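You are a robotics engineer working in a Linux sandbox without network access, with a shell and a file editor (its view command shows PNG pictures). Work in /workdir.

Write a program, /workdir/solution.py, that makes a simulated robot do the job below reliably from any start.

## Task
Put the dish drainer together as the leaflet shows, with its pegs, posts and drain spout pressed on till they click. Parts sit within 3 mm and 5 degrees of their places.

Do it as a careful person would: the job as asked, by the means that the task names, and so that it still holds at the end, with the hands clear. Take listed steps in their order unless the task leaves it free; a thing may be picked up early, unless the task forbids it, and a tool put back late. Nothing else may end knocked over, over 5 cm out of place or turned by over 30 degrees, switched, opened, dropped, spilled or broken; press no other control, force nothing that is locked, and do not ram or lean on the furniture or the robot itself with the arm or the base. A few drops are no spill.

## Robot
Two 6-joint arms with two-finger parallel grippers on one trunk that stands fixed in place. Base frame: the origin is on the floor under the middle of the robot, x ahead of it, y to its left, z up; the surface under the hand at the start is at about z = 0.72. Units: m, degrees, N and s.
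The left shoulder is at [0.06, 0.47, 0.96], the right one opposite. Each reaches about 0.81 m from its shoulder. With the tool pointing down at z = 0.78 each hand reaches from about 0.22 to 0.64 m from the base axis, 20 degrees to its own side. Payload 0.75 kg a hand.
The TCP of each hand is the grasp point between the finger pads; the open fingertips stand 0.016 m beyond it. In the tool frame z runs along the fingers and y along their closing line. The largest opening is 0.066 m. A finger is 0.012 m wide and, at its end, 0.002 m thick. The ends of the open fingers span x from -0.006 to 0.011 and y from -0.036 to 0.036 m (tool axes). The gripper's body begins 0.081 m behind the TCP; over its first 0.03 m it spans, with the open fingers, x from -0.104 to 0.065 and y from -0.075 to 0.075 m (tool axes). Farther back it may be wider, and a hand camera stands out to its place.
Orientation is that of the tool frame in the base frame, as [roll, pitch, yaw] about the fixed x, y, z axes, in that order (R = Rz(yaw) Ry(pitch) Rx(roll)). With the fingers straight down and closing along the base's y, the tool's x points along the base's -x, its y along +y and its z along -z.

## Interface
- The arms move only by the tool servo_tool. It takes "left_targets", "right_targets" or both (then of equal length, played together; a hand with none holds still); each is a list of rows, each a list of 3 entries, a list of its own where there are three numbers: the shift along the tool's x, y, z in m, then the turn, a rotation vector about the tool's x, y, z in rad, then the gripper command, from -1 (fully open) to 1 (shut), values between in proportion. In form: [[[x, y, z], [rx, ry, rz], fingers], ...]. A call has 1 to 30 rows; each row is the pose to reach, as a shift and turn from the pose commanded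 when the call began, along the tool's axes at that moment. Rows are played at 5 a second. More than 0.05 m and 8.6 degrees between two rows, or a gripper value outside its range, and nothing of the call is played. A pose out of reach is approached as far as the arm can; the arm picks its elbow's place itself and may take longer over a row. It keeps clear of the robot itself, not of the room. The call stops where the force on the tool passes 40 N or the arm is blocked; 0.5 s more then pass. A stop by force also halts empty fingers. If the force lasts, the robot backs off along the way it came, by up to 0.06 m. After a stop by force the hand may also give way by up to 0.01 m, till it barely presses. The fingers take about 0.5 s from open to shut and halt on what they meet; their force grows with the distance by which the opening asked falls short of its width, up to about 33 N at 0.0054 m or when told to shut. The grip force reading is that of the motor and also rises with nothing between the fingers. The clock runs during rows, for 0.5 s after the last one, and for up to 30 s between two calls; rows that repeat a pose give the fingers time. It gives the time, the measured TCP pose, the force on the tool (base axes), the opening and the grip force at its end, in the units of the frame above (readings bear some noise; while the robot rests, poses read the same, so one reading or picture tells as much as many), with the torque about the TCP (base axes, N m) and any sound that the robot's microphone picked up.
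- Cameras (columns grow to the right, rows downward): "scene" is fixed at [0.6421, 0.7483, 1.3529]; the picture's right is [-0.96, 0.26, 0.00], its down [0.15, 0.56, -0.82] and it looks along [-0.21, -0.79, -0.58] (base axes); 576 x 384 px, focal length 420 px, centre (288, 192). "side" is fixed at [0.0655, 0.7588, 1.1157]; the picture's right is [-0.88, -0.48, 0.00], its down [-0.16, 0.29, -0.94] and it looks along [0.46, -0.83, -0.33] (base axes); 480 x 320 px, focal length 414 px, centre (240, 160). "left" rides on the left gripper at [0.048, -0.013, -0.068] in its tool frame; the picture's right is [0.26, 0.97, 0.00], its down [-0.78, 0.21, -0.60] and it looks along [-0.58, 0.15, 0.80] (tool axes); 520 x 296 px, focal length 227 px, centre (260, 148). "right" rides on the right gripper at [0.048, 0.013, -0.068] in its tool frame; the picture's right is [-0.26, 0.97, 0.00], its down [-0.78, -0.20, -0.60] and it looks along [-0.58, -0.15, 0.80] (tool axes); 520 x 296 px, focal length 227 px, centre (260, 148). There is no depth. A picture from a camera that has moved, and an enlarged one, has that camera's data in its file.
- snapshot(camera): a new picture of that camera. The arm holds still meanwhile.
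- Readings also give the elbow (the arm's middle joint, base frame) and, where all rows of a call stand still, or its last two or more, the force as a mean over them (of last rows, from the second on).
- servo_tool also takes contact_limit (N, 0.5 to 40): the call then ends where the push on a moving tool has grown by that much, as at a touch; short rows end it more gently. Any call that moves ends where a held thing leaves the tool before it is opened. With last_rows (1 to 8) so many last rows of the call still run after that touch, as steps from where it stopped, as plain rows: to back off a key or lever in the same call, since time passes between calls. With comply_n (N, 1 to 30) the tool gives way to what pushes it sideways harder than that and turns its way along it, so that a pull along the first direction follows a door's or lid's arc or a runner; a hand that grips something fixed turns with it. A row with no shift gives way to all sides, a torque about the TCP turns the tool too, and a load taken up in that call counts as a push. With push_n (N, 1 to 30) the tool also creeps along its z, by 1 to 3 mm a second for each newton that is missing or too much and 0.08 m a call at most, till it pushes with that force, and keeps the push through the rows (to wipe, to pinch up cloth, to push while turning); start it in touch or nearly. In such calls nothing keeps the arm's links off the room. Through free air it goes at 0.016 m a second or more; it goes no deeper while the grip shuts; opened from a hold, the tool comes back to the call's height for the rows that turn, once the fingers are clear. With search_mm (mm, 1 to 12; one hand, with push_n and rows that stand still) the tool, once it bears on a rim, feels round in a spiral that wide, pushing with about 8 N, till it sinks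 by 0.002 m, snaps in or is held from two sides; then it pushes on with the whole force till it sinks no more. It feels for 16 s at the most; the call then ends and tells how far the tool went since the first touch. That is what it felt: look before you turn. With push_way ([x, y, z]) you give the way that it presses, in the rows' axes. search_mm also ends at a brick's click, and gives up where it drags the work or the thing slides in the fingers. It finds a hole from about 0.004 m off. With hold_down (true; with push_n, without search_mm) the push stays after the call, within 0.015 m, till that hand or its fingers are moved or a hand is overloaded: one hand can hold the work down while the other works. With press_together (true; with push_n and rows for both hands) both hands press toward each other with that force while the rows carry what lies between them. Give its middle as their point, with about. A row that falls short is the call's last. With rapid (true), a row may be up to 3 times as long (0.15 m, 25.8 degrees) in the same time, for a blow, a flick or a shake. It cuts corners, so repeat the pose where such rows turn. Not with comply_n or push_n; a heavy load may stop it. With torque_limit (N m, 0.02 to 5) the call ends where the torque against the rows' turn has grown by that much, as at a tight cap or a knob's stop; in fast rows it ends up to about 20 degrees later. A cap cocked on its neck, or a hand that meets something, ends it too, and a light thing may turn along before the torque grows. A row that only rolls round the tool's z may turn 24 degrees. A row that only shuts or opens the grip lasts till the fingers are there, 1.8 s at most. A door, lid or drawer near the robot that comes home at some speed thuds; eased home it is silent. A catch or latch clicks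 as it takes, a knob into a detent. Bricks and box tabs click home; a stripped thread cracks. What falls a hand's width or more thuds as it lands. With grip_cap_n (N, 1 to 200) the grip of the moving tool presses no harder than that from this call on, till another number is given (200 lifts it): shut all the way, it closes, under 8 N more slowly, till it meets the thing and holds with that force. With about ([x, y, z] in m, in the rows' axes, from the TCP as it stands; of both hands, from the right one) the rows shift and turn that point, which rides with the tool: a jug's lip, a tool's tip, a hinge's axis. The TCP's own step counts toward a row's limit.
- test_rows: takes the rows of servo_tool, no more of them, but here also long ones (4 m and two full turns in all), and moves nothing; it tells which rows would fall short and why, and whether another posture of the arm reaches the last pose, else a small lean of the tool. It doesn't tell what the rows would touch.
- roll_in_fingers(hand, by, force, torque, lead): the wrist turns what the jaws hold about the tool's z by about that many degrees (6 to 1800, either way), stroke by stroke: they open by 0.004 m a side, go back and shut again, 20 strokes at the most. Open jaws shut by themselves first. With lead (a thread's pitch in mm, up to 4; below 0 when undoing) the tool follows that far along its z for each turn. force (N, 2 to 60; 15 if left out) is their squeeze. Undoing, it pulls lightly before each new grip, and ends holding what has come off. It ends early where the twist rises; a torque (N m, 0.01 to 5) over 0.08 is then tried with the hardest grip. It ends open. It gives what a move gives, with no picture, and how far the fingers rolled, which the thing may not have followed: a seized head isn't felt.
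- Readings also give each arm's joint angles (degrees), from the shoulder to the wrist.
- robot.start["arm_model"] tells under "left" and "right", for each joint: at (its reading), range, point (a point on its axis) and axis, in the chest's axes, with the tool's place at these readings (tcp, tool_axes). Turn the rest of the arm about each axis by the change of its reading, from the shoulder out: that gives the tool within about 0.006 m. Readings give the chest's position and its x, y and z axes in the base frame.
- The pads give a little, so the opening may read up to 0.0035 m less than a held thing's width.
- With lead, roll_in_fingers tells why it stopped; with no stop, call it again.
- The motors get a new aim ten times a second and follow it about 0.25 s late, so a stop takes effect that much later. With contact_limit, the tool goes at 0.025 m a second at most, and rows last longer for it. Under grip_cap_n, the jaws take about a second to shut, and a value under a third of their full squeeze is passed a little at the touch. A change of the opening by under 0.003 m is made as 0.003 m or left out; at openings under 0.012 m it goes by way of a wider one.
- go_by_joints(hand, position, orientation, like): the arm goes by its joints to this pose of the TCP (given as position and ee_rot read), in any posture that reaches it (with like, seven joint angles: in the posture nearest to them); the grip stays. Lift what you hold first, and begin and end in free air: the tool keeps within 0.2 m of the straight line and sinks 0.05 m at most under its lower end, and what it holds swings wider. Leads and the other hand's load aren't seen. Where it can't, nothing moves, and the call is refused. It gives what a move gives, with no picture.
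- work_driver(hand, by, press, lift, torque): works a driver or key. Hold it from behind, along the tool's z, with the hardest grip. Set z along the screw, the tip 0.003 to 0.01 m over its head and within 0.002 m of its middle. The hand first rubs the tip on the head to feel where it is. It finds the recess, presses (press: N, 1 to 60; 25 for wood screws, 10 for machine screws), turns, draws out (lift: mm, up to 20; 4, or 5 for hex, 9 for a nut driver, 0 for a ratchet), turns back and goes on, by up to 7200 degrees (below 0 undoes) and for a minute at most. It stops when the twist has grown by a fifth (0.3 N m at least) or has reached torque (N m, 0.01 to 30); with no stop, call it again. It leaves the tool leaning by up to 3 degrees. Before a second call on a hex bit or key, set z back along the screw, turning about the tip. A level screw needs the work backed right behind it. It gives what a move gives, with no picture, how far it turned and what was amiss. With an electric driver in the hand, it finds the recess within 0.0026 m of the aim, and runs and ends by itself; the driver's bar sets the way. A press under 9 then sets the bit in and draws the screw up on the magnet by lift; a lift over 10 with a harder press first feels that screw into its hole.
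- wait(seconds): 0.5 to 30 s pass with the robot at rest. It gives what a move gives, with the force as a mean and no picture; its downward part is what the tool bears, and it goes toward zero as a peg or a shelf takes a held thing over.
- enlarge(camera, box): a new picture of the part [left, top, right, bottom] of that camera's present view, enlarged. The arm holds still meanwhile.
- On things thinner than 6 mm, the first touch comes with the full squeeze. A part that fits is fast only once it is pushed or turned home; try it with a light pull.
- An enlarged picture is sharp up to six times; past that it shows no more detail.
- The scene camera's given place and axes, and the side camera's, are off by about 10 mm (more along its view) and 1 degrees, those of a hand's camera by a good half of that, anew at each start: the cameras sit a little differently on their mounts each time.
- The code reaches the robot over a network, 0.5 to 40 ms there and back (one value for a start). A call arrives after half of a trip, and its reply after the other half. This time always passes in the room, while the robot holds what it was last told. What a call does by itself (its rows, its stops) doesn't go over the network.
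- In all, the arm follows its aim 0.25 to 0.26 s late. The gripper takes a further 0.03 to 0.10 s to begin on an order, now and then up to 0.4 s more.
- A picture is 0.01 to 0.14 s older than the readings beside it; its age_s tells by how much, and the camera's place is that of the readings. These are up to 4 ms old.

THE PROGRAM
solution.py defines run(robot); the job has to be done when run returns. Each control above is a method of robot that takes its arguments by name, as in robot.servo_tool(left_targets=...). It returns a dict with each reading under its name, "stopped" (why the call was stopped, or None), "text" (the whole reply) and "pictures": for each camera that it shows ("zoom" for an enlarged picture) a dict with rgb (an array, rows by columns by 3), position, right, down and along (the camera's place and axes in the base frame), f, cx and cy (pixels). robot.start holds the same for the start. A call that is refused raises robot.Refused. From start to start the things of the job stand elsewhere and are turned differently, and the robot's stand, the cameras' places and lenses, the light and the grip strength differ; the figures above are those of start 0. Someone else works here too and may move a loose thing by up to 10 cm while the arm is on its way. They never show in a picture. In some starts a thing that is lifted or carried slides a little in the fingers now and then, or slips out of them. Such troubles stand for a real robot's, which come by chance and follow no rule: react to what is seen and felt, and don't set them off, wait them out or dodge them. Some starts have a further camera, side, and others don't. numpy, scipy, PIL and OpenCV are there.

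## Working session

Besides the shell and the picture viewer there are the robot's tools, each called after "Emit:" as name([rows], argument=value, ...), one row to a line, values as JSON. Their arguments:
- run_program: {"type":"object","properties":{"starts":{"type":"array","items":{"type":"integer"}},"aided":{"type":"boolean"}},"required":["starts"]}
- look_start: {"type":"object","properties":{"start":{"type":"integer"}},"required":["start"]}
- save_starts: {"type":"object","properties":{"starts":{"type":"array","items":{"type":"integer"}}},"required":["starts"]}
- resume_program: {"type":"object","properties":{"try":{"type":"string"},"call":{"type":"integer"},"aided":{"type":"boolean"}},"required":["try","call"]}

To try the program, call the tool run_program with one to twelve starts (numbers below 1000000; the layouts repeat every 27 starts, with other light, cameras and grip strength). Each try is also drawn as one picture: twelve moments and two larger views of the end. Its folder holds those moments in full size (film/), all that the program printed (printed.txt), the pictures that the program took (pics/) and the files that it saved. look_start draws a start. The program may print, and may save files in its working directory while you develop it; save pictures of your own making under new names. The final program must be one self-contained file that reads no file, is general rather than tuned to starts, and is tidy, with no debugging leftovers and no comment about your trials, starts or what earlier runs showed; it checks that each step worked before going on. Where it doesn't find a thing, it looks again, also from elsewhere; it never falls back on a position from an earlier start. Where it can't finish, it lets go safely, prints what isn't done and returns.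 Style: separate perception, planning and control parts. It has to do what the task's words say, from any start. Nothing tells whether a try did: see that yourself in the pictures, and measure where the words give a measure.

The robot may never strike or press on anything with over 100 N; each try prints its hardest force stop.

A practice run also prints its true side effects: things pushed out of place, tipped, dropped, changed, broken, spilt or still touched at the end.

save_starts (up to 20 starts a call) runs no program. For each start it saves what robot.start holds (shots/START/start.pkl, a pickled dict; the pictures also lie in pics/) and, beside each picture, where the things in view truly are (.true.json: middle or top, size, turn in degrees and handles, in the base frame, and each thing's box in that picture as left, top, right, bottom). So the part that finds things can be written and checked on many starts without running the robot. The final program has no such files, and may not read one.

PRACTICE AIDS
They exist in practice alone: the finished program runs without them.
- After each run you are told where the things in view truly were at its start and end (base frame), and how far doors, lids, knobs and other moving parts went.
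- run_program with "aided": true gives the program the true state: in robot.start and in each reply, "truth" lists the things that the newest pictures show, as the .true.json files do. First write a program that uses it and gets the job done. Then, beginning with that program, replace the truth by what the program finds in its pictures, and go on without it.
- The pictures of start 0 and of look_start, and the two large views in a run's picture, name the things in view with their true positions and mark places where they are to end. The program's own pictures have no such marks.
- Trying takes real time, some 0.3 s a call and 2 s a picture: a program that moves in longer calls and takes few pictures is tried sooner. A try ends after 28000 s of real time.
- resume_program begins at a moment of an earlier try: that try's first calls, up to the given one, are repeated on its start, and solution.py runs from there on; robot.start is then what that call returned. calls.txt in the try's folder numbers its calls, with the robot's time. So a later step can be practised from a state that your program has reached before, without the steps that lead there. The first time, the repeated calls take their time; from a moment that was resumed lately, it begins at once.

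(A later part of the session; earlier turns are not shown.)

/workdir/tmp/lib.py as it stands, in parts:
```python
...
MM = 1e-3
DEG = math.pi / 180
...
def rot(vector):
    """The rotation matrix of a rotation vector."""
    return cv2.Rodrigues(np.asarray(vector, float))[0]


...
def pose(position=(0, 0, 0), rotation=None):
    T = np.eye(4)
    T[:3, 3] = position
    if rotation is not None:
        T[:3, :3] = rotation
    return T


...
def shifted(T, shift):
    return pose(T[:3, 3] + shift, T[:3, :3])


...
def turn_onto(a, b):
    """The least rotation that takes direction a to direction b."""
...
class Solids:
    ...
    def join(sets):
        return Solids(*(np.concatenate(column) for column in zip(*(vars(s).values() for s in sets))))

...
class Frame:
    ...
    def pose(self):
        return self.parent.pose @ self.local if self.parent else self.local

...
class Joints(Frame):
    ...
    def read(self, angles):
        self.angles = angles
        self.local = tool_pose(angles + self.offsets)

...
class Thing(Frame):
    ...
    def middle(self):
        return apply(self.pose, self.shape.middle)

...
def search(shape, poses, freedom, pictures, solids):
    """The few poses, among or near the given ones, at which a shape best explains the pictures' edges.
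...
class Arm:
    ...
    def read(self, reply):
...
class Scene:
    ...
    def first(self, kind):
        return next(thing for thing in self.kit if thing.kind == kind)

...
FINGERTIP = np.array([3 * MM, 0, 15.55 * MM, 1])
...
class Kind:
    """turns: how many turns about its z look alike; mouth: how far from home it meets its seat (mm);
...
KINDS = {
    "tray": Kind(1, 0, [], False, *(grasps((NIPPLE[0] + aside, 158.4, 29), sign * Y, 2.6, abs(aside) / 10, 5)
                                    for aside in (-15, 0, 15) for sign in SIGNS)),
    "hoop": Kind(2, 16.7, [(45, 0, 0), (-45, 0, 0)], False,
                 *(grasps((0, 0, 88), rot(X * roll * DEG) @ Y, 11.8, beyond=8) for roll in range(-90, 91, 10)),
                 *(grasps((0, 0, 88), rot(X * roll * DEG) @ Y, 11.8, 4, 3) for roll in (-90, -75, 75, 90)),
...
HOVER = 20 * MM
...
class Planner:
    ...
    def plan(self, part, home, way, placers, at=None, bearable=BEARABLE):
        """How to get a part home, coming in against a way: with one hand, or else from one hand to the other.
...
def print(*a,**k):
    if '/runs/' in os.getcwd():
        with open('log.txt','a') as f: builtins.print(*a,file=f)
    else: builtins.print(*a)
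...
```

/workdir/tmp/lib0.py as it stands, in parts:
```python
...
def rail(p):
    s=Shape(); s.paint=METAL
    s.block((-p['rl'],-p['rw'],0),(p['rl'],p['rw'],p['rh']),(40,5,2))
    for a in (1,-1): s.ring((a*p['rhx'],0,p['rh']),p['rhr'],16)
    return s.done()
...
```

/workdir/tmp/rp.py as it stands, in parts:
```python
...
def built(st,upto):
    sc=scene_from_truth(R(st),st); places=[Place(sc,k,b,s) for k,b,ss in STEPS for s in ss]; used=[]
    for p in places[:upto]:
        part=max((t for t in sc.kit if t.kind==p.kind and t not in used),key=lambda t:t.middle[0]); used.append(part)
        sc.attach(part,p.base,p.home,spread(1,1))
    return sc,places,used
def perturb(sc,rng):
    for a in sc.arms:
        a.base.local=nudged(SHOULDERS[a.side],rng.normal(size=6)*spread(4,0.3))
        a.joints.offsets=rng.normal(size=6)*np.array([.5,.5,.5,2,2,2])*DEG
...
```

```bash
cd /workdir && sed -n 355,385p runs/055_start2438/log.txt | cut -c1-260; echo; sed -n 358,392p runs/055_start2411/log.txt | cut -c1-260;  echo; sed -n 448,505p runs/055_start2141/log.txt | cut -c1-260; grep -n '"rail"' -B2 -A14 src/d_models.py | head -70
```

```text
[1403s L242] aim G 31.7 w 19.1 F [11. 10. -2.] off [-0.77 -0.41 19.34] [-0.11  0.15 -0.04] sup 0.79 
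[1403s L242] aim G 32.1 w 19.1 F [6. 6. 0.] off [-0.91  0.05 18.41] [ 0.05  0.24 -0.08] sup 0.79 
[1404s L242] peck G 31.9 w 19.1 F [1. 2. 2.] off [-0.11  0.37 16.11] [ 0.17  0.15 -0.17] sup 0.79 
[1405s L242] peck G 32.1 w 19.1 F [ 0. -0.  1.] off [-0.19  0.45 13.24] [ 0.14  0.   -0.16] sup 0.79 
[1405s L243] seen G 32.1 w 19.1 F [ 0. -0.  1.] off [ 0.25  0.66 13.61] [ 0.48 -0.08 -0.26] sup 0.81 
[1406s L243] sink 0 G 32.2 w 19.1 F [-12.  -9.  -0.] off [-0.16 -0.15 10.91] [ 0.14 -0.08 -0.22] sup 0.81 
[1407s L243] sink 0 G 31.5 w 19.1 F [2. 2. 2.] off [-0.41  0.41  8.59] [ 0.14  0.3  -0.14] sup 0.81 
[1408s L243] sink 0 G 31.9 w 19.1 F [-8. -8.  1.] off [ 0.89 -0.14  5.21] [-0.11 -0.19  0.04] sup 0.81 
[1408s L243] sink 0 G 31.6 w 19.1 F [2. 3. 2.] off [-0.17 -0.23  2.49] [ 0.02  0.2  -0.22] sup 0.81 
[1409s L243] sink 0 G 31.9 w 19.1 F [-10.  -9.   1.] off [ 0.54 -0.53  0.53] [-0.18  0.04 -0.08] sup 0.81 
[1410s L243] sink 2 G 31.7 w 19.1 F [-11. -10.   0.] off [ 0.47 -0.32  0.44] [-0.08 -0.02 -0.08] sup 0.81 
[1411s L243] sink 4 G 32.4 w 19.1 F [-0. -1.  4.] off [-0.18  0.94  0.47] [ 0.21  0.19 -0.2 ] sup 0.81 
[1411s L243] sink 6 G 31.9 w 19.1 F [-9. -9.  3.] off [-0.05  0.95  0.4 ] [ 0.13  0.06 -0.08] sup 0.81 
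[1411s L244] sunk G 31.9 w 19.1 F [-9. -9.  3.] off [-0.16  0.84  0.33] [-0.26  0.12 -0.04] sup 0.77 
[1421s L245] DONE rail [-0.19  0.83  0.17] [ 0.74  0.11 -0.08] 
[1421s L246] ===== rail 16 r tilt 31 roll -25 q [32, 29, 132, 48, 41, 83] at [129, 3, 15] -> r tilt 31 roll -25 q [34, 22, 109, 33, 62, 108]
[1462s L248] stoop 1.3 -> 2.6 G 0.2 w 24.8 F [ 2.  4. -5.] sup -1.00 
[1467s L249] SLID rail [ 1.42 -2.63  2.22] [15.18  6.44 -1.33] lift
   TEXT ['heard: thud, thud', 'stopped in row 15 (right hand): the held thing left the tool; the commanded pose is now the measured one']
Trying again: stopped in row 15 (right hand): the held thing left the tool; the commanded pose is now the measured one
[1483s L250] scan [ 0.28 -0.06  0.88] [ 0.11 65.  ] {'anyhow': True}
[1501s L251] WAIT
[1501s L251] no rail 0.00 0.00 0.21  31s
[1501s L251] no rail 0.28 0.26  20s
[1501s L251] no rail 0.17 0.32(le.78 ri.19 sc.20 c0.57) 0.00 0.24  46s
[1501s L251] no rail 0.00 0.48(le.72 ri.47 sc.57 c0.56) 0.21 0.21  36s
[1501s L251] scan [ 0.23 -0.11  0.73] [ 0.11 65.  ] {'anyhow': True}
[1526s L252] no rail 0.00 0.00 0.00  16s
[1537s L252] WAIT
[1537s L252] no rail 0.00 0.22 0.25  28s
[1537s L252] no rail 0.00 0.34(le.01 ri.73 sc.47 c0.53) 0.00 0.22  36s

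[1373s L231] peck G 26.1 w 19.2 F [-8. -7. -0.] off [-0.12  0.58 12.8 ] [0.06 0.13 0.05] sup 0.83 
[1373s L232] seen G 26.1 w 19.2 F [-8. -7. -0.] off [-0.09  0.91 12.82] [0.41 0.24 0.01] sup 0.82 
[1375s L232] sink 0 G 25.7 w 19.2 F [10.  9. -2.] off [ 0.09 -0.54  9.95] [-0.06  0.02 -0.15] sup 0.82 
[1376s L232] sink 0 G 26.0 w 19.2 F [2. 1. 2.] off [-0.16 -0.04  7.34] [-0.1   0.01 -0.28] sup 0.82 
[1377s L232] sink 0 G 25.7 w 19.2 F [0. 1. 3.] off [ 1.1  -0.5   5.87] [-0.27 -0.27  0.08] sup 0.82 
[1377s L232] sink 0 G 26.2 w 19.2 F [1. 1. 2.] off [0.21 0.13 3.21] [ 0.06 -0.1  -0.03] sup 0.82 
[1378s L232] sink 0 G 26.1 w 19.2 F [1. 0. 2.] off [ 0.72 -0.3   1.1 ] [-0.08 -0.11 -0.08] sup 0.82 
[1379s L232] sink 0 G 26.0 w 19.2 F [6. 6. 3.] off [0.3  0.02 0.52] [-0.   -0.03 -0.06] sup 0.82 
[1380s L232] sink 2 G 26.7 w 19.2 F [4. 4. 0.] off [0.3  0.02 0.52] [-0.   -0.03 -0.06] sup 0.82 
[1380s L232] sink 4 G 25.8 w 19.2 F [4. 5. 4.] off [ 0.35 -0.06  0.48] [-0.26 -0.15 -0.12] sup 0.82 
[1381s L232] sink 6 G 26.0 w 19.2 F [-4. -5.  4.] off [0.23 0.06 0.49] [-0.18 -0.14 -0.11] sup 0.82 
[1381s L233] sunk G 26.0 w 19.2 F [-4. -5.  4.] off [0.21 0.04 0.24] [-0.31 -0.05 -0.07] sup 0.78 
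[1390s L234] DONE rail [ 0.64 -0.    0.15] [-0.32 -0.03  0.02] 
[1390s L236] ===== rail 15 r tilt 38 roll 25 q [31, 30, 134, 66, 42, -113] at [-109, -3, 15] -> r tilt 38 roll 25 q [34, 23, 112, 45, 58, -81]
[1429s L238] stoop 1.3 -> 1.9 G 0.0 w 24.8 F [ 0. -0.  7.] sup -1.00 
[1436s L239] follow rail [0.48, 0.56] True
[1436s L239] SLID rail [-0.71  1.82  2.31] [-15.29  -4.3   -1.66] lift
[1448s L240] follow rail [0.05, 0.1] False
[1455s L240] WAIT
[1455s L240] FOUND rail 0.80(le.81 ri.81 sc.80 si.78 c0.95) [290 -71 814] yaw 95 up 0.90 18s
[1455s L240] SLID rail [-2.79  0.61  1.03] [ -7.2  -24.16  -2.62] approach
Trying again: the rail has slid in the fingers
[1457s L241] ===== rail 2 r tilt 35 roll 11 q [36, 10, 122, 47, 46, -86] at [-113, -1, 19] -> r tilt 59 roll 3 q [29, 19, 137, 99, 51, -149]
[1475s L244] aim G 25.8 w 19.0 F [1. 0. 3.] off [ 0.67 -2.11 20.87] [-0.31  0.07 -0.19] sup 0.78 
[1476s L244] aim G 26.1 w 19.0 F [2. 1. 2.] off [ 0.66 -1.79 19.49] [-0.33  0.03 -0.26] sup 0.78 
[1476s L244] aim G 25.7 w 19.0 F [-0.  2.  3.] off [ 1.15  0.3  19.97] [-0.08 -0.36  0.03] sup 0.78 
[1477s L244] aim G 26.0 w 19.0 F [ 3.  2. -4.] off [ 0.23 -0.84 19.81] [-0.09 -0.34 -0.08] sup 0.78 
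[1478s L244] aim G 26.5 w 19.0 F [ 2.  1. -5.] off [ 0.11 -0.45 19.57] [-0.14 -0.27  0.02] sup 0.78 
[1479s L244] peck G 25.5 w 19.0 F [-1. -2.  3.] off [-0.94 -0.51 14.91] [ 0.03  0.16 -0.09] sup 0.78 
[1480s L244] peck G 25.8 w 19.0 F [-0. -2.  3.] off [-0.88 -0.45 13.03] [ 0.16  0.23 -0.14] sup 0.78 
[1480s L245] seen G 25.8 w 19.0 F [-0. -2.  3.] off [-1.1  -0.33 12.73] [ 0.34  0.52 -0.13] sup 0.76 
[1482s L245] sink 0 G 26.4 w 19.0 F [-0.  0.  3.] off [ 0.   -0.68  9.99] [ 0.14  0.01 -0.1 ] sup 0.76 
[1482s L245] sink 0 G 25.5 w 19.0 F [ 1. -0.  4.] off [-0.18 -0.73  7.38] [ 0.1  -0.03 -0.15] sup 0.76 
[1483s L245] sink 0 G 26.0 w 19.0 F [-2. -1.  3.] off [-0.58  1.02  2.71] [0.34 0.1  0.02] sup 0.76 
[1484s L245] sink 0 G 26.1 w 19.0 F [-4. -2.  5.] off [0.26 0.95 0.69] [ 0.25 -0.07  0.2 ] sup 0.76 

[1560s L276] seen G 32.9 w 19.2 F [-10.  -9.   1.] off [ 0.17  0.66 12.3 ] [ 0.47  0.16 -0.06] sup 0.77 
[1562s L276] sink 2 G 33.0 w 19.2 F [10.  9. -2.] off [ 0.91 -0.51 12.37] [ 0.13 -0.04 -0.15] sup 0.77 
[1563s L276] sink 1 G 32.8 w 19.2 F [10.  9. -3.] off [-0.18 -0.08  8.43] [-0.03  0.09 -0.04] sup 0.77 
[1564s L276] sink 0 G 32.6 w 19.2 F [-2. -3.  1.] off [-0.21  0.77  2.35] [0.41 0.12 0.07] sup 0.77 
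[1565s L276] sink 2 G 33.0 w 19.2 F [4. 3. 1.] off [ 0.8  -0.91  2.19] [-0.08 -0.14 -0.01] sup 0.77 
[1566s L276] sink 4 G 33.0 w 19.2 F [ 5.  5. -1.] off [ 0.8  -0.82  2.1 ] [-0.07 -0.13 -0.  ] sup 0.77 
[1566s L276] sink 3 G 33.5 w 19.2 F [ 3.  3. -0.] off [-0.36 -0.14  0.86] [0.02 0.17 0.06] sup 0.77 
[1567s L276] sink 5 G 33.0 w 19.2 F [3. 3. 0.] off [-0.36 -0.14  0.77] [0.02 0.17 0.06] sup 0.77 
[1568s L276] sink 7 G 33.3 w 19.2 F [10.  7.  3.] off [-0.34 -0.42  0.28] [-0.08  0.06 -0.02] sup 0.77 
[1568s L277] sunk G 33.3 w 19.2 F [10.  7.  3.] off [-0.28 -0.32  0.23] [-0.11 -0.06 -0.04] sup 0.78 
[1577s L278] DONE rail [ 0.6  -0.98  0.16] [-1.21 -0.04 -0.  ] 
[1577s L279] ===== rail 15 r tilt 38 roll 25 q [31, 30, 133, 65, 42, -113] at [-109, -3, 15] -> r tilt 38 roll 25 q [34, 23, 111, 45, 58, -80]
[1615s L281] stoop 1.3 -> 1.8 G 0.1 w 24.8 F [2. 1. 5.] sup -1.00 
[1621s L281] follow rail [0.24, 0.19] False
[1621s L281] FOUND rail 0.57(ri.70 sc.69 si.33 c0.69) [ 225 -110  748] yaw 92 up 0.99 10s
[1621s L281] SLID rail [0.32 0.07 3.03] [-3.34 -6.3  -2.22] lift
[1634s L282] follow rail [0.19, 0.08] False
[1634s L282] no rail 0.50(le.47 ri.48 sc.50 si.53 c0.83) 0.29  13s
[1634s L282] no rail 0.51(le.46 ri.50 sc.52 si.53 c0.81)  11s
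[1634s L282] follow rail [0.18, 0.08] False
[1634s L283] follow rail [0.4, 0.52] True
[1634s L283] SLID rail [ 1.13  1.43 -3.07] [ 0.3  -4.39 -0.87] approach
[1645s L283] follow rail [0.18, 0.15] False
[1649s L283] WAIT
[1649s L283] no rail 0.45(le.29 ri.42 sc.33 si.60 c0.65) 0.00  10s
[1649s L283] no rail 0.43(le.40 ri.41 sc.14 si.61 c0.67) 0.30  16s
[1649s L283] follow rail [0.17, 0.17] False
[1655s L284] aim G 32.7 w 18.8 F [ 6.  4. -4.] off [-0.28 -0.03 21.48] [-0.29  0.14  0.12] sup 0.49 
[1656s L284] aim G 33.2 w 18.8 F [1. 1. 3.] off [ 0.3  -0.3  20.21] [ 0.01 -0.03 -0.21] sup 0.49 
[1657s L284] peck G 32.4 w 18.8 F [0. 0. 2.] off [ 0.88 -0.28 16.33] [-0.19 -0.29  0.02] sup 0.49 
[1658s L284] peck G 33.0 w 18.8 F [-0.  0.  2.] off [ 0.91  0.13 14.72] [-0.1  -0.3   0.07] sup 0.49 
[1658s L284] peck G 32.5 w 18.8 F [-0. -2.  3.] off [0.33 0.18 9.55] [ 0.04 -0.04  0.12] sup 0.49 
[1658s L284] follow rail [0.18, 0.22] False
[1658s L284] seen G 32.5 w 18.8 F [-0. -2.  3.] off [0.33 0.18 9.55] [ 0.04 -0.04  0.12] sup 0.22 
[1659s L284] sink 0 G 33.3 w 18.8 F [0. 0. 2.] off [0.46 0.24 6.66] [-0.1  -0.07  0.2 ] sup 0.22 
[1660s L284] sink 0 G 33.9 w 18.8 F [-0. -2.  5.] off [0.75 0.06 4.81] [-0.13 -0.12  0.23] sup 0.22 
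[1661s L284] sink 2 G 32.9 w 18.8 F [ 1. -2.  6.] off [ 0.92 -0.46  5.13] [-0.23 -0.35  0.19] sup 0.22 
[1662s L284] sink 4 G 33.0 w 18.8 F [ 3. -0.  7.] off [ 0.83 -0.74  5.12] [-0.14 -0.39  0.04] sup 0.22 
[1662s L284] sink 6 G 32.9 w 18.8 F [ 1. -2. 10.] off [ 0.62 -1.05  4.92] [-0.04 -0.34 -0.09] sup 0.22 
[1662s L284] follow rail [0.18, 0.2] False
[1662s L284] sunk G 32.9 w 18.8 F [ 1. -2. 10.] off [ 0.62 -1.05  4.92] [-0.04 -0.34 -0.09] sup 0.20 
[1671s L284] follow rail [0.2, 0.2] False
Trying again: the rail isn't where it was
[1674s L286] follow post [0.34, 0.36] True
[1674s L287] scan [ 0.3  -0.04  0.84] [ 0.11 65.  ] {'anyhow': True}
[1694s L287] WAIT
[1695s L287] WAIT
[1696s L287] WAIT
[1696s L288] FOUND rail 0.77(le.79 ri.74 sc.80 si.72 c0.97) 0.00 [285 -53 791] yaw 99 up 0.89 16s
[1696s L288] ===== rail 1 r tilt 11 roll 11 q [59, 42, 78, 6, 70, -40] at [-3, 1, 13] -> r tilt 20 roll -5 q [58, 25, 102, 9, 35, -42]
[1720s L288] WAIT
[1721s L288] WAIT
[1722s L288] WAIT
[1731s L290] stoop 64.4 -> 59.6 G 0.0 w 24.8 F [1. 2. 4.] sup 0.67 
[1736s L291] SLID rail [ 0.03 -0.09  0.64] [4.49 0.28 0.18] lift
[1760s L294] aim G 33.7 w 19.2 F [-0. -0.  1.] off [ 0.31  0.81 19.67] [ 0.08 -0.05 -0.05] sup 0.82 
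[1761s L294] aim G 33.1 w 19.2 F [-2. -3.  1.] off [ 0.09  1.12 19.56] [0.08 0.03 0.16] sup 0.82 
[1762s L294] aim G 33.1 w 19.2 F [-2. -2.  1.] off [ 0.72  0.59 19.17] [-0.   -0.11  0.14] sup 0.82 
199-
200-SHAPES = {"tray": tray_shape(), "hoop": hoop_shape(), "peg": peg_shape(), "post": post_shape(), "cup": cup_shape(),
201:          "divider": divider_shape(), "spout": spout_shape(), "rail": rail_shape(), "peg board": peg_board_shape(),
202-          "hoop board": hoop_board_shape(), "divider stand": divider_stand_shape(), "leaflet": leaflet_shape(),
203-          "finger": finger_shape(1), "thumb": finger_shape(-1), "left palm": palm_shape(-14),
204-          "right palm": palm_shape(14), "upper arm": limb_shape(UPPER_ARM, 50), "forearm": limb_shape(X * FOREARM, 34),
205-          "platform": platform_shape()}
206-
207-
208-def seat(x, y, z, yaw=0.0):
209-    return flat_pose(x * MM, y * MM, z * MM, yaw)
210-
211-
212-# What is on the table, with the parts that each holder carries.
213-KIT = (("tray", []), ("leaflet", []),
214-       ("peg board", [("post", seat(26, y, 8)) if y % 52 else ("peg", seat(-26, y, 8)) for y in range(-78, 79, 26)]),
215-       ("hoop board", [("hoop", seat(0, y, 8)) for y in (-48, -16, 16, 48)]),
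216:       ("divider stand", [("divider", seat(0, 0, 8))]), ("cup", []), ("rail", []), ("rail", []), ("spout", []))
217-
218-# Which of a part's own directions may point up when it lies loose, the likeliest first.
219-SIDES_UP = {"hoop": [(0, 1, 0.035)], "peg": [(1, 0, -0.028), Z], "post": [X, Z], "cup": [Z, X, Y, -Z],
220:            "divider": [(1, 0, 0.05)], "spout": [(1, 0, -0.055), Z], "rail": [Z, Y]}
```

```bash
cd /workdir && cat src/d_models.py
```

```text
# =============================================================================
# Models of the kit, its holders and the robot. A part goes home along its own -z.
# =============================================================================

SIGNS = (1, -1)
TRAY_FLOOR = 16
TRAY_LENGTH = 0.317
HOOP_ROWS = (14, 46, 78, 110)
PEG_STUDS = ((40, -34), (-40, -34), (-40, -108))
CORNERS = ((90, 145), (-90, 145), (90, -145), (-90, -145))
CUP_FRAME = np.array([34, -110, 0])
NIPPLE = np.array([-45, -164, 23.3])


def tray_shape():
    s = Shape(TEAL)
    s.outline(103.55, 158.4, 32.8, 12, (24, 38, 4), 1.3)
    s.outline(101.65, 156.6, 22, 9, (16, 26, 3), 3.15)
    s.solid([(a * x, b * y, z) for a in SIGNS for b in SIGNS for x, y in ((103, 150), (95, 158)) for z in (13, 16)])
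    for a in SIGNS:
        s.block((a * 104.6, -147, 15), (a * 102.4, 147, 33.6))
        s.block((-92, a * 159.5, 15), (92, a * 157.3, 33.6))
        for y in HOOP_ROWS:
            s.stud(a * 45, y, TRAY_FLOOR, 32.7, 7.4)
            s.ring((a * 45, y, 32.7), 3.45, 10)
        s.block(CUP_FRAME + (-31.55, a * 31.55, 15), CUP_FRAME + (31.55, a * 28.6, 27.6), (10, 0, 0))
        for b in SIGNS:
            s.block(CUP_FRAME + (b * 31.55, a * 28.6, 15), CUP_FRAME + (b * 28.6, a * 12, 27.6), (0, 3, 1))
            s.rod((a * 92, b * 147, 16), (a * 92, b * 147, 32.4), 12.5)
    for x, y in CORNERS:
        s.rod((x, y, 0), (x, y, 13), 8)
        s.stud(x, y, TRAY_FLOOR, 33.4, 11)
        s.stud(x, y, 33.4, 47.8, 4, 4)
    for x, y in PEG_STUDS:
        s.stud(x, y, TRAY_FLOOR, 20.2, 10.9, 1)
        s.stud(x, y, 20.2, 34.5, 4.85, 4)
    s.rod(NIPPLE + 5 * Y, NIPPLE, 10, 2)
    s.ring(NIPPLE, 10, 16, Y)
    s.rod(NIPPLE, NIPPLE - 13.6 * Y, 6.35, 5)
    s.ring(NIPPLE - 13.6 * Y, 6, 14, Y)
    return s.done()


def hoop_shape():
    s = Shape(METAL)
    for a in SIGNS:
        s.rod((a * 45, 0, 0), (a * 45, 0, 65.6), 2.9, 16)
        s.ring((a * 45, 0, 0), 2.6, 6)
        s.arc((a * 22.6, 0, 65.6), a * X, Z, 22.4, 7, 2.9, math.pi / 2)
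        bend = [(a * (22.6 + 22.4 * math.cos(t)), 0, 65.6 + 22.4 * math.sin(t)) for t in np.linspace(0, 1.7, 5)]
        for start, end in zip(bend, bend[1:]):
            s.rod(start, end, 2.6)
    s.paint = GREY
    s.rod((-19.8, 0, 88), (19.8, 0, 88), 5.9, 12)
    for a in SIGNS:
        s.ring((a * 19.8, 0, 88), 5.6, 14, X)
    return s.done()


def peg_shape():
    s = Shape(YELLOW)
    s.ring((0, 0, 0), 9.25, 18)
    s.rod((0, 0, 0), (0, 0, 16), 9.45, 4)
    s.rod((0, 0, 16), (0, 0, 94.7), 9.45, 20, 7.2)
    s.arc((0, 0, 94.7), X, Y, 1.9, 14, 5.3)
    s.rod((0, 0, 94.7), (0, 0, 99.7), 7.2, 0, 3.7)
    return s.done()


def post_shape():
    s = Shape(WHITE)
    s.ring((0, 0, 0), 7.8, 18)
    s.stud(0, 0, 0, 70, 8, 20)
    s.stud(0, 0, 70, 86.3, 4.1, 4)
    return s.done()


def cup_shape():
    s = Shape(WHITE)
    s.outline(26.6, 26.6, 74.1, 4.3, (10, 10, 2), 1.2)
    s.outline(27, 27, 1, 4.5, (8, 8, 1), 1)
    s.block((-26, -26, 0), (26, 26, 3))
    for a in SIGNS:
        s.block((a * 27.8, -24, 0.5), (a * 25.5, 24, 74.6))
        s.block((-24, a * 27.8, 0.5), (24, a * 25.5, 74.6))
        for b in SIGNS:
            s.line((a * 22.4, b * 22.4, 0), (a * 22.4, b * 22.4, 74), 10, 5.5)
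            s.solid([(a * x, b * y, z) for z in (0.5, 74.6)
                     for x, y in ((27.8, 23.5), (26.3, 26.3), (23.5, 27.8), (23.5, 25.5), (25.5, 23.5))])
            s.block((a * 3, b * 26, 2), (a * 5, b * 21.1, 71.3), (1, 2, 8))
    return s.done()


def divider_shape():
    s = Shape(ORANGE)
    s.block((-1.85, -24.15, 0), (1.85, 24.15, 74), (1, 10, 14))
    s.block((-5.65, -13.4, 74), (5.65, 13.4, 91.3), (3, 8, 5))
    return s.done()


def spout_shape():
    s = Shape(GREY)
    s.ring((0, 0, 0), 10.1, 20)
    s.stud(0, 0, 0, 15.4, 10.35, 7)
    s.stud(0, 0, 15.4, 49.7, 8.3, 12)
    return s.done()


def rail_shape():
    s = Shape(METAL)
    s.block((-156.8, -9.8, 0), (156.8, 9.8, 12.5), (40, 5, 2))
    for a in SIGNS:
        s.ring((a * 145, 0, 12.5), 4.9, 16)
    return s.done()


def peg_board_shape():
    s = Shape(WOOD)
    s.block((-44.8, -109.8, 0), (44.8, 109.8, 7.7), (12, 26, 1))
    for y in range(-78, 79, 26):
        x, radius = (26, 4) if y % 52 else (-26, 4.8)
        s.rod((x, y, 7.7), (x, y, 21), radius)
    return s.done()


def hoop_board_shape():
    s = Shape(WOOD)
    s.block((-59.9, -67.8, 0), (59.9, 67.8, 7.7), (16, 18, 1))
    for x, y in itertools.product((-45, 45), (-48, -16, 16, 48)):
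        s.stud(x, y, 7.7, 24.7, 7.5)
    return s.done()


def divider_stand_shape():
    s = Shape(WOOD)
    s.block((-18, -30, 0), (18, 30, 7.7), (6, 10, 1))
    for a in SIGNS:
        s.block((a * 3, -30, 7.7), (a * 9, 30, 25), (1, 8, 2))
    return s.done()


def leaflet_shape():
    s = Shape(PAPER)
    sheet = [(0, -210, 7.5), (0, 210, 7.5), (148.5, 210, 264.7), (148.5, -210, 264.7)]
    for start, end in zip(sheet, sheet[1:] + sheet[:1]):
        s.line(start, end, 30)
    s.solid(sheet + [(x + 5.2, y, z - 3) for x, y, z in sheet])
    s.block((5, -210, 0), (192, 210, 1.5))
    s.solid([(x, y, z) for y in (-190, 190) for x, z in ((5, 0), (192, 0), (150, 255))])
    return s.done()


def platform_shape():
    """What the arms stand on."""
    s = Shape(BLACK)
    for y in range(-600, 600, 150):
        s.block((-240, y, 773), (180, y + 150, 833), (0, 1, 0))
    for shoulder in SHOULDERS.values():
        s.rod(shoulder[:3, 3] / MM - 120 * Z, shoulder[:3, 3] / MM, 80)
    return s.done()


def finger_shape(side):
    """In the tool's axes, with the pad at y = 0."""
    def section(back):
        return np.array([(x, side * y, 15.55 - back) for x in (-1.26 - 0.355 * back, 8.6 + 0.203 * back)
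                         for y in (0.1 * back, min(2.1 + 0.436 * back, 27))])
    s = Shape(BLACK)
    tip = section(0)
    for start, end in zip(tip, section(28)):
        s.line(start, end, 10)
    for i, j, n in ((0, 2, 4), (1, 3, 4), (0, 1, 1), (2, 3, 1)):
        s.line(tip[i], tip[j], n)
    s.solid(np.r_[tip, section(57)])
    s.block((-27, side * 5.7, -41.5), (24, side * 29, -75))
    return s.done()


def palm_shape(camera_y):
    s = Shape(BLACK)
    s.block((-22, -76, -73), (22, 76, -97))
    s.block((-40, -45, -92), (40, 45, -98))
    s.block((42, camera_y - 11, -68), (66, camera_y + 11, -90))
    s.solid([(x, y, z) for y in (-25, 25) for x, z in ((-100, -95), (-112, -120), (-72, -140), (-28, -132), (-28, -110))])
    s.rod((0, 0, -97), (0, 0, -225), 35)
    return s.done()


def limb_shape(end, radius):
    """A link of an arm, with the housing of the joint that it starts from."""
    s = Shape(BLACK)
    s.block((-30, -54, -28), (62, 54, 28))
    for k in range(3):
        s.rod(end / MM * k / 3, end / MM * (k + 1) / 3, radius)
    return s.done()


SHAPES = {"tray": tray_shape(), "hoop": hoop_shape(), "peg": peg_shape(), "post": post_shape(), "cup": cup_shape(),
          "divider": divider_shape(), "spout": spout_shape(), "rail": rail_shape(), "peg board": peg_board_shape(),
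          "hoop board": hoop_board_shape(), "divider stand": divider_stand_shape(), "leaflet": leaflet_shape(),
          "finger": finger_shape(1), "thumb": finger_shape(-1), "left palm": palm_shape(-14),
          "right palm": palm_shape(14), "upper arm": limb_shape(UPPER_ARM, 50), "forearm": limb_shape(X * FOREARM, 34),
          "platform": platform_shape()}


def seat(x, y, z, yaw=0.0):
    return flat_pose(x * MM, y * MM, z * MM, yaw)


# What is on the table, with the parts that each holder carries.
KIT = (("tray", []), ("leaflet", []),
       ("peg board", [("post", seat(26, y, 8)) if y % 52 else ("peg", seat(-26, y, 8)) for y in range(-78, 79, 26)]),
       ("hoop board", [("hoop", seat(0, y, 8)) for y in (-48, -16, 16, 48)]),
       ("divider stand", [("divider", seat(0, 0, 8))]), ("cup", []), ("rail", []), ("rail", []), ("spout", []))

# Which of a part's own directions may point up when it lies loose, the likeliest first.
SIDES_UP = {"hoop": [(0, 1, 0.035)], "peg": [(1, 0, -0.028), Z], "post": [X, Z], "cup": [Z, X, Y, -Z],
            "divider": [(1, 0, 0.05)], "spout": [(1, 0, -0.055), Z], "rail": [Z, Y]}
```

```bash
cd /workdir && cat > tmp/rs.py <<'E'
import glob,re,sys
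rows=[]
for f in sorted(glob.glob('/workdir/runs/0[2-9][0-9]_*/log.txt')):
    run=f.split('/')[-2]
    if int(run[:3])<int(sys.argv[1]): continue
    L=open(f).read().split('\n')
    for i,l in enumerate(L):
        m=re.search(r'===== rail (\S+) (\w) tilt (\d+) roll (-?\d+) q .*? at \[(-?\d+), (-?\d+), (-?\d+)\]',l)
        if not m: continue
        ev=[];st=None
        for l2 in L[i+1:]:
            if '=====' in l2 : break
            if 'stoop' in l2: st=re.search(r'stoop (\S+ -> \S+)',l2)[1]
            m2=re.search(r'SLID rail \[(.*?)\] \[(.*?)\] (\w+)',l2)
            if m2: ev.append(m2[3]+':'+','.join('%.0f'%float(x) for x in m2[2].split()))
            if 'Trying' in l2: ev.append('TROUBLE '+l2[14:50])
        if st: rows.append((abs(int(m[4])),abs(int(m[5])),run,int(run.split('start')[1].split('_')[0])%27,m[2],m[3],m[1],st,'>>' in l,ev))
for r in sorted(rows):
    if r[0]>=12 or r[-1]: print(*r)
import collections
print(collections.Counter(r[0] for r in rows))
E
python3 tmp/rs.py 31
```

```text
0 66 045_start565 25 r 20 3 2.4 -> -0.9 False ['lift:-0,0,0']
0 130 051_start1963 19 r 30 5 5.5 -> 1.8 False ['approach:-0,4,0']
1 46 047_start1295 26 r 30 1 2.0 -> -0.7 False ['lift:-0,0,0', 'approach:-0,0,-0']
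5 25 051_start1757 2 r 30 3 3.4 -> 0.9 False ['approach:-1,4,-0']
5 26 047_start1089 9 r 40 2 2.6 -> 1.3 False ['lift:4,0,0']
5 45 051_start2020 22 r 21 2 3.0 -> 0.6 False ['lift:-4,0,0', 'approach:-1,4,-1', 'TROUBLE the rail has slid in the fingers', 'confirm:0,7,-0']
5 46 042_start151 16 r 30 2 2.8 -> 1.2 False ['TROUBLE stopped in row 6 (right hand): the h']
5 66 045_start709 7 l 21 2 3.8 -> 0.9 False ['approach:4,6,-0']
5 66 047_start1147 13 r 21 2 2.6 -> 0.8 False ['lift:5,0,0']
5 151 051_start1875 12 l 30 6 3.6 -> 1.1 False ['lift:5,-0,-0', 'TROUBLE stopped in row 5 (left hand): the he']
5 151 051_start1875 12 l 30 6 3.6 -> 1.3 False ['lift:-5,0,0']
6 5 055_start2655 9 r 40 2 2.5 -> 1.2 False ['lift:5,0,-0']
6 130 047_start1206 18 l 30 6 3.7 -> 1.7 False ['lift:6,-0,-0']
9 26 051_start1843 7 r 41 2 2.2 -> 2.6 False ['lift:7,-0,-0']
10 0 046_start730 1 l 10 6 2.1 -> 0.6 False ['lift:11,-0,-0']
10 64 047_start1032 6 l 14 6 2.6 -> 1.0 False ['lift:10,-0,0']
10 64 055_start2490 6 l 14 4 2.6 -> 1.3 False ['lift:10,0,0']
10 88 046_start794 11 r 31 6 2.3 -> 1.3 False ['lift:10,-0,0']
10 106 055_start2549 11 r 14 6 2.3 -> 1.0 False ['lift:-9,0,-0']
10 108 046_start794 11 r 22 6 2.8 -> 1.6 False ['TROUBLE stopped in row 1 (right hand): the h']
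10 108 055_start2591 26 r 22 5 2.6 -> 1.2 False ['lift:-9,0,1']
10 130 055_start2697 24 r 31 7 3.2 -> 1.9 False ['lift:-12,0,-0']
11 3 055_start2141 8 r 11 1 64.4 -> 59.6 False ['lift:4,0,0']
11 87 042_start151 16 r 23 4 2.7 -> 1.8 False ['lift:-7,0,-0']
11 108 041_start152 17 r 23 4 3.3 -> 2.5 False ['lift:11,0,-0']
11 108 051_start1934 17 r 23 4 2.8 -> 1.7 False ['lift:-8,-0,-0']
11 109 047_start1295 26 r 32 5 1.4 -> 0.5 False ['lift:-11,-0,0']
11 130 046_start833 23 l 32 6 3.6 -> 2.2 False ['lift:11,0,0']
15 24 040_start151 16 r 25 14 2.8 -> 3.0 False ['lift:-17,-0,1']
15 87 045_start677 2 l 25 6 1.6 -> 1.1 False ['lift:-12,0,0']
15 87 051_start1757 2 l 25 6 1.9 -> 1.4 False ['lift:-10,-0,0']
15 151 045_start244 1 l 33 10 1.5 -> 1.5 False ['lift:16,0,-0']
15 151 046_start244 1 l 33 10 1.7 -> 2.1 False ['lift:-17,1,-0']
15 151 055_start2512 1 l 33 10 1.8 -> 3.4 False ['lift:16,-1,-0']
19 148 047_start1061 8 r 22 13 1.5 -> 1.4 False ['lift:16,4,-1']
20 0 054_start2141 8 r 20 8 1.9 -> 1.8 False ['lift:-16,0,0']
20 85 055_start2482 25 l 22 10 1.1 -> 0.9 False ['lift:14,-7,2']
20 106 043_start149 14 r 22 11 1.9 -> 3.4 False ['lift:-16,1,0']
20 106 047_start1267 25 l 22 11 1.2 -> 2.2 False ['lift:15,-2,0']
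21 85 043_start149 14 r 23 9 2.1 -> 3.5 False ['lift:-16,1,0', 'TROUBLE stopped in row 2 (right hand): the h']
21 85 047_start1310 14 r 23 9 1.8 -> 1.4 False ['lift:-15,2,1']
25 85 045_start565 25 l 27 14 1.0 -> 0.7 False ['lift:-20,7,2']
25 109 055_start2141 8 r 38 15 1.3 -> 1.8 False ['lift:-3,-6,-2', 'approach:0,-4,-1', "TROUBLE the rail isn't where it was"]
25 109 055_start2411 8 r 38 15 1.3 -> 1.9 False ['lift:-15,-4,-2', 'approach:-7,-24,-3', 'TROUBLE the rail has slid in the fingers']
25 129 055_start2438 8 r 31 16 1.3 -> 2.6 False ['lift:15,6,-1', 'TROUBLE stopped in row 15 (right hand): the ', "TROUBLE the rail isn't to be found", 'TROUBLE there is no way to handle the rail', "TROUBLE the rail isn't where it was", "TROUBLE the rail isn't where it was", 'TROUBLE there is no way to handle the rail', "TROUBLE the rail isn't where it was", 'TROUBLE there is no way to handle the rail', 'TROUBLE there is no way to handle the rail', 'TROUBLE there is no way to handle the rail']
Counter({0: 31, 5: 25, 1: 11, 6: 9, 10: 8, 15: 6, 11: 6, 20: 4, 25: 4, 21: 2, 19: 1, 4: 1, 9: 1})
```

```bash
cd /workdir && sed -n 1,125p src/g_scene.py
```

```text
# =============================================================================
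# Perception, 4: the arms as they truly stand, and looking at things.
# =============================================================================

TABLE_HEIGHT = 0.72
WIDEST = 0.066
LENSES = {"left": np.array([47.5, -12.6, -67.8]) * MM, "right": np.array([47.5, 12.6, -67.8]) * MM}
SLACK = spread(0.4, 0.1)
CONVINCING, LIKELY, DOUBTFUL = 0.55, 0.5, 0.36


class Trouble(Exception):
    """A step did not work."""


def read_pose(reply, side):
    return pose(reply[side + "_position"], Rotation.from_euler("xyz", reply[side + "_ee_rot"], True).as_matrix())


def camera_pose(shot):
    u, _, v = np.linalg.svd(np.array([shot["right"], shot["down"], shot["along"]]).T)
    return pose(shot["position"], u @ v)


class Arm:
    """An arm's readings, and the chain of estimated errors that leads from them to its true pose."""

    def __init__(self, side, belief, start):
        self.side, self.belief = side, belief
        self.base = belief.track(Frame(SHOULDERS[side]), spread(6, 0.5))
        self.joints = belief.track(Joints(self.base), np.array([0.6, 0.6, 0.6, 2, 2, 2]) * DEG)
        self.tool = belief.track(Frame(pose(), self.joints), SLACK)
        tool, camera = read_pose(start, side), camera_pose(start["pictures"][side])
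        self.camera = belief.track(Frame(inv(tool) @ camera, self.tool), spread(5, 0.6))
        self.reading_bias = camera[:3, 3] - apply(tool, LENSES[side])
        self.fingers = [Thing(kind, pose(), self.tool) for kind in FINGERS]
        self.limbs = [Thing(kind, pose(), self.base) for kind in ("upper arm", "forearm")]
        self.body = self.fingers + self.limbs + [Thing(side + " palm", pose(), self.tool)]
        self.held = None
        self.read(start)

    @property
    def angles(self):
        return self.joints.angles

    def read(self, reply):
        self.joint_readings = list(reply[self.side + "_joint angles"])
        self.camera_reading = apply(read_pose(reply, self.side), LENSES[self.side])
        angles = np.delete(self.joint_readings, 2) * DEG
        if self.side == "left":
            angles *= (-1, 1, 1, -1, 1, -1)
        # The tool's pose is told more finely than the joints are.
        tool, weights = tool_pose(angles), 1 / spread(0.04, 0.03)
        J = jacobian(angles, tool[:3, 3]) * weights[:, None]
        error = between(tool, inv(SHOULDERS[self.side]) @ read_pose(reply, self.side)) * weights
        angles += np.linalg.solve(J.T @ J + np.eye(6) / (0.04 * DEG) ** 2, J.T @ error)

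        keep = math.exp(-norm(angles - self.angles) / (25 * DEG))
        self.joints.read(angles)
        self.tool.local = nudged(pose(), keep * between(pose(), self.tool.local))
        self.belief.loosen(self.tool, SLACK * math.sqrt(1 - keep ** 2), keep=keep)
        self.width, self.force = reply[self.side + "_gripper_width"], np.array(reply[self.side + "_ft_force"])
        for finger, sign in zip(self.fingers, SIGNS):
            finger.local = pose(sign * Y * self.width / 2)
        links = link_frames(angles + self.joints.offsets)
        self.limbs[0].local, self.limbs[1].local = links[1], links[2]

    def angles_for(self, tools):
        return solve_joints(inv(self.base.pose) @ tools @ inv(self.tool.local)) - self.joints.offsets

    def tool_at(self, angles):
        return self.base.pose @ tool_pose(angles + self.joints.offsets) @ self.tool.local


class Scene:
    """All that is known of the robot and the things on the table."""

    def __init__(self, robot):
        self.robot, self.belief = robot, Belief()
        self.shots = robot.start["pictures"]
        self.table = self.belief.track(Frame(pose(Z * TABLE_HEIGHT)), spread((0, 0, 8), 0))
        self.platform = Thing("platform", pose())
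        self.arms = [Arm(side, self.belief, robot.start) for side in SHOULDERS]
        self.cameras = {arm.side: arm.camera for arm in self.arms}
        for name in ("scene", "side"):
            if name in self.shots:
                self.cameras[name] = self.belief.track(Frame(camera_pose(self.shots[name])), spread((12, 12, 20), 1.2))
        self.sounds = []
        self.kit, self.missing = [], []
        for kind, load in KIT:
            self.missing.append(Thing(kind, pose(), self.table))
            self.kit += self.missing[-1:] + [Thing(part, place, self.missing[-1]) for part, place in load]
        for thing in self.kit:
            self.belief.track(thing, spread(0.6, 1))

    def call(self, control, **arguments):
        """Works one of the robot's controls, and listens meanwhile."""
        try:
            reply = getattr(self.robot, control)(**arguments)
        except self.robot.Refused as refusal:
            raise Trouble(str(refusal)) from refusal
        self.sounds += re.findall("snap|click|pop", " ".join(re.findall("heard.*", reply["text"])))
        return reply

    def move(self, control, **arguments):
        reply = self.call(control, **arguments)
        for arm in self.arms:
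            arm.read(reply)
        return reply

    @property
    def things(self):
        gone = [member for thing in self.missing for member in self.family(thing)]
        return [thing for thing in self.kit if thing not in gone]

    def first(self, kind):
        return next(thing for thing in self.kit if thing.kind == kind)

    def family(self, thing):
        """The thing and all that it carries."""
        return [thing] + [member for child in self.kit if child.parent is thing for member in self.family(child)]

    def other(self, arm):
```

```bash
cd /workdir && sed -n 125,262p src/g_scene.py; cat tmp/ed.py
```

```text
    def other(self, arm):
        return self.arms[arm is self.arms[0]]

    def attach(self, thing, parent, T, sigmas, about=None):
        """From now on the thing rides with another frame, at about the pose T."""
        thing.parent, thing.local = parent, inv(parent.pose) @ T
        self.belief.track(thing, sigmas, pose(thing.middle) if about is None else about)
        for arm in self.arms:
            if parent is arm.tool or arm.held is thing:
                arm.held = thing if parent is arm.tool else None

    def obstacles(self, *spared):
        return [thing for thing in self.things if thing not in spared] + [self.platform]

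    def scenery(self, *spared):
        return self.obstacles(*spared) + [part for arm in self.arms for part in arm.body]

    def shoot(self, name, points):
        """A picture that is enlarged to the points, or None if that camera sees too few of them."""
        camera, shot = self.cameras[name], self.shots[name]
        size = np.array(shot["rgb"].shape[1::-1])
        local = apply(inv(camera.pose), points)
        pixels = local[:, :2] / np.maximum(local[:, 2:], MM) * shot["f"] + (shot["cx"], shot["cy"])
        eye = camera.pose[:3, 3]
        short = (1 - solids_of(self.scenery()).cast(eye, points - eye)[0]) * np.linalg.norm(local, axis=1)
        seen = np.all((pixels > 0) & (pixels < size), 1) & (short < 25 * MM)
        if seen.mean() < 0.2:
            return None
        low, high = pixels[seen].min(0), pixels[seen].max(0)
        margin = 16 * MM * shot["f"] / local[seen, 2].mean()
        box = np.round(size * np.clip(((high - low + margin) / size).max(), 1 / 6, 1))
        corner = np.clip(np.round((low + high - box) / 2), 0, size - box)
        reply = self.call("enlarge", camera=name, box=[int(v) for v in np.r_[corner, corner + box]])
        return reply["pictures"]["zoom"]

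    def pictures(self, points, names=None):
        """Pictures of some points, taken anew if a hand has moved on since it was read."""
        for _ in range(3):
            shots = {name: shot for name in names or self.cameras if (shot := self.shoot(name, points))}
            biases = {arm: shots[arm.side]["position"] - arm.camera_reading for arm in self.arms if arm.side in shots}
            if all(norm(bias - arm.reading_bias) < 1.3 * MM for arm, bias in biases.items()):
                break
            self.move("wait", seconds=0.5)
        else:
            for arm, bias in biases.items():
                arm.reading_bias = bias
        return [Picture(shot, name, self.cameras[name]) for name, shot in shots.items()]

    def close_ups(self, thing, names=None):
        """Pictures of a thing and, if it is long, of its ends."""
        pictures = self.pictures(np.vstack([member.points() for member in self.family(thing)]), names)
        along = (thing.shape.points - thing.shape.middle)[:, thing.shape.length_axis]
        for sign in SIGNS if along.max() > 0.15 else ():
            pictures += self.pictures(thing.points()[sign * along > 0.1], names)
        return pictures

    def fit(self, pictures, trust=1.0):
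        fingers = [finger for arm in self.arms for finger in arm.fingers]
        return fit(self.belief, pictures, self.things + fingers, self.scenery(), trust)

    def fit_alone(self, thing, pictures, trust=1.0):
        family = self.family(thing)
        return fit(self.belief, pictures, family, self.scenery(*family) + family, trust)

    def try_out(self, thing, supposition, pictures):
        """How well the pictures would show the thing, if the belief were changed by a supposition."""
        with self.belief.on_trial():
            supposition()
            matches = self.fit_alone(thing, pictures)
            merit = support(matches, self.family(thing))
        return min(merit, end_support(matches, thing)) if merit and thing.kind == "rail" else merit

    def examine(self, thing, pictures):
        """Fits a thing to some pictures and then to their cameras' close-ups. Tells how well those bear it out."""
        if (support(self.fit_alone(thing, pictures, 0.001), self.family(thing)) or 1) < DOUBTFUL:
            return 0
        close_ups = self.close_ups(thing, [picture.name for picture in pictures])
        self.fit_alone(thing, close_ups, 0.01)
        matches = self.fit_alone(thing, close_ups, 0.2)
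        due = 0.68 if len(pictures) > 1 and thing.parent is self.table else 0.35
        return (support(matches, self.family(thing)) or 0) * min(coverage(matches, thing) / due, 1)

    def follow(self, thing, pictures, slacks, pivot, due=DOUBTFUL):
        """Follows a thing that may have moved by one of these amounts. Tells whether it still seems to be there."""
        loosen = functools.partial(self.belief.loosen, thing, about=pivot)
        merits = [self.try_out(thing, functools.partial(loosen, slack), pictures) for slack in slacks]
        if merits[0] is None:
            loosen(slacks[0])
        elif (best := max(merit or 0 for merit in merits)) > due:
            loosen(next(slack for slack, merit in zip(slacks, merits) if (merit or 0) > best - 0.025))
        else:
            return False
        self.fit(pictures)
        return True

    def find(self, thing, guesses, freedom, pictures, anew=True):
        """Searches for a thing around the guessed poses, and believes what its close-ups bear out best."""
        family, whole = self.family(thing), Shape(BLANK)
        for member in family:
            whole.include(member.shape, inv(thing.pose) @ member.pose)
        shape, solids = whole.done(), solids_of(self.scenery(*family))
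        finds = [(T, freedom) for T in search(shape, guesses, freedom, pictures, solids)] if pictures else []
        if finds and freedom is FREE and thing.parent is self.table and thing.kind in SIDES_UP:  # It may well lie flat there.
            spot = np.r_[apply(finds[0][0], shape.middle)[:2], self.table.pose[2, 3]]
            finds += [(T, LEVEL) for T in search(shape, strewn(rests_of(thing), spot, 10 * MM), LEVEL, pictures, solids)[:1]]
        if thing.kind == "cup":  # Only the ribs inside tell its sides apart.
            finds += [(T @ flat_pose(0, 0, 0, math.pi / 2), freedom) for T, freedom in finds]
        outcomes = [(CONVINCING, None)]
        for T, freedom in finds:
            with self.belief.on_trial():
                if anew:
                    self.attach(thing, thing.parent, T, spread(30, 10) * freedom)
                self.belief.observe(thing, pictures[0].camera, T, spread(4, 2))
                outcomes.append((self.examine(thing, pictures), self.belief.saved()))
        best = max(outcomes, key=lambda outcome: outcome[0])[1]
        if best:
            self.belief.restore(best)
            self.missing = [other for other in self.missing if other is not thing]
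        return bool(best)

    def align(self, name, thing):
        """Searches one camera's picture for a known thing, which tells how that camera truly stands."""
        doubt = self.belief.doubt(thing, self.cameras[name])
        guesses = thing.pose @ scattered(np.tile(pose(), (GUESSES // 2, 1, 1)), np.zeros(3), 1.3 * doubt)
        return norm(doubt[:3]) < 1.5 * MM or self.find(thing, guesses, FREE, self.pictures(swarm(thing, guesses), [name]), anew=False)

    def sees_fingers(self, arm):
        """Whether a hand's camera shows its fingers where they are believed to be."""
        pictures = self.pictures(np.vstack([finger.points() for finger in arm.fingers]), [arm.side])
        return (support(self.fit(pictures, 0.03), arm.fingers) or 0) > DOUBTFUL

    def lose(self, thing):
        self.attach(thing, self.table, thing.pose, spread(1, 1))
        for member in self.family(thing)[1:]:
            self.belief.loosen(member, spread(0.5, 3))
        if thing not in self.missing:
            self.missing.append(thing)
def sub(path,*pairs):
    path='/workdir/'+(path if '/' in path else 'src/'+path+'.py'); s=open(path).read()
    for a,b in zip(pairs[::2],pairs[1::2]):
        if isinstance(a,tuple):
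            i=s.index(a[0]); j=s.index(a[1],i+1) if a[1] else len(s); s=s[:i]+b+s[j:]
        else:
            assert s.count(a)==1,(s.count(a),a); s=s.replace(a,b)
    open(path,'w').write(s)
```

```bash
cd /workdir && cat > tmp/rt.py <<'E'
from rp import *
import lib
def family(rolls,step,underside,width,cost):
    for along, roll, tilt in itertools.product(np.arange(-147, 148, step), sorted({s*r for r in rolls for s in (1,-1)}), range(-60, 61, 10)):
        if abs(roll)>10 and abs(tilt)>40: continue
        height = max(4 - abs(roll) / 6, 1.2) + (width / 2 + 2.2) * abs(math.sin(roll * DEG)) + 4.5 * abs(math.sin(tilt * DEG))
        tips = underside @ pose((along * MM, 0, height * MM), rot(X * roll * DEG) @ rot(Y * (180 + tilt) * DEG))
        yield tips @ pose(-FINGERTIP[:3]), width * MM, cost + (along / 70) ** 2 + (roll / 8) ** 2
def setk(rolls,step):
    KINDS['rail']=Kind(2, 16.3, [(145, 0, 0), (-145, 0, 0)], False, family(rolls,step,pose(), 19.6, 0), family((0,5,10,15),21,pose((0, -9.8 * MM, 6.25 * MM), turn_onto(Z, Y)), 12.5, 8))
def brief(plan):
    if not plan.first: return '--'
    g=plan.first.grasp; return f"{plan.first.arm.side[0]}{abs(math.asin(g[2,1])/DEG):.0f}@{abs(g[0,3])/MM:.0f}"+('H' if plan.second else '')
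if __name__=='__main__':
  if sys.argv[4]!='0': setk(*eval(sys.argv[4]))
  idx=int(sys.argv[3])
  for st in eval(sys.argv[1]):
    rng=np.random.default_rng(1); out=[]; t0=time.time()
    for k in range(int(sys.argv[2])):
        sc,places,used=built(st,idx); pl=Planner(sc); rail=max((t for t in sc.kit if t.kind=='rail' and t not in used),key=lambda t:t.middle[0])
        if k:
            perturb(sc,rng); d=rng.normal(size=3)*(3.3,3.3,3.3)*MM
            sc.table.local=shifted(sc.table.local,d)
            for a in sc.arms: a.base.local=shifted(a.base.local,d*0.7)
        goal=places[idx].home,Z*(KINDS['rail'].mouth+HOVER),sc.arms; res=[]
        for c in (1,.6,.36):
            pl.caution=c; plan=pl.plan(rail,*goal); res.append(brief(plan))
            if plan.first: break
        out.append(''.join(res))
    print(st,np.round(rail.middle/MM),*out,f'{time.time()-t0:.0f}s',flush=True)
E
cd tmp && (python3 rt.py "[8,25,1]" 12 15 0 > rt0.txt 2>&1 &) ; python3 rt.py "[8,25,1]" 12 15 "((0,5,10,14,17,20),10.5)"; sleep 1; cat rt0.txt
```

```text
Still running in the background as job /tmp/bash_jobs.1000/285b15cd2603 (pid 7856).
```

```bash
cat /tmp/bash_jobs.1000/285b15cd2603/stdout /tmp/bash_jobs.1000/285b15cd2603/stderr; ls /tmp/bash_jobs.1000/285b15cd2603; echo; cat /workdir/tmp/rt0.txt; ps aux | grep rt.py | head
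```

```text
8 [ 229. -108.  724.] --l17@70 ------ ----r20@8 --r17@123 --l17@48 --l17@144 --l17@70 ----r20@8 ----r20@8 --l17@70 --l17@81 --l17@70 367s
25 [228.  80. 724.] l20@71 ----l20@126 l20@90 l20@71 l17@90 l20@90 l20@71 l20@90 l20@90 l20@71 l20@71 l17@111 182s
1 [245. 117. 724.] l14@142 l17@149 l14@149 l14@149 l14@142 l17@152 l14@142 l14@149 l14@142 l14@142 l14@142 l14@142 180s
8 [ 229. -108.  724.] r25@110 ----r25@153 r25@153 r25@110 r25@110 r25@153 r25@110 r25@153 r25@153 r25@110 r25@153 r25@110 124s
25 [228.  80. 724.] l20@71 l25@71 l20@90 l20@90 l20@71 l20@90 l20@71 l20@90 l20@90 l20@90 l20@90 l20@90 99s
1 [245. 117. 724.] l15@152 l20@152 l15@152 l15@152 l15@152 l20@152 l15@152 l15@152 l15@152 l15@152 l15@152 l15@152 112s
pid
rc
stderr
stdout
waiter

8 [ 229. -108.  724.] r25@110 ----r25@153 r25@153 r25@110 r25@110 r25@153 r25@110 r25@153 r25@153 r25@110 r25@153 r25@110 124s
25 [228.  80. 724.] l20@71 l25@71 l20@90 l20@90 l20@71 l20@90 l20@71 l20@90 l20@90 l20@90 l20@90 l20@90 99s
1 [245. 117. 724.] l15@152 l20@152 l15@152 l15@152 l15@152 l20@152 l15@152 l15@152 l15@152 l15@152 l15@152 l15@152 112s
agent     7890  0.0  0.0   4320  2652 ?        S    17:38   0:00 grep rt.py
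```

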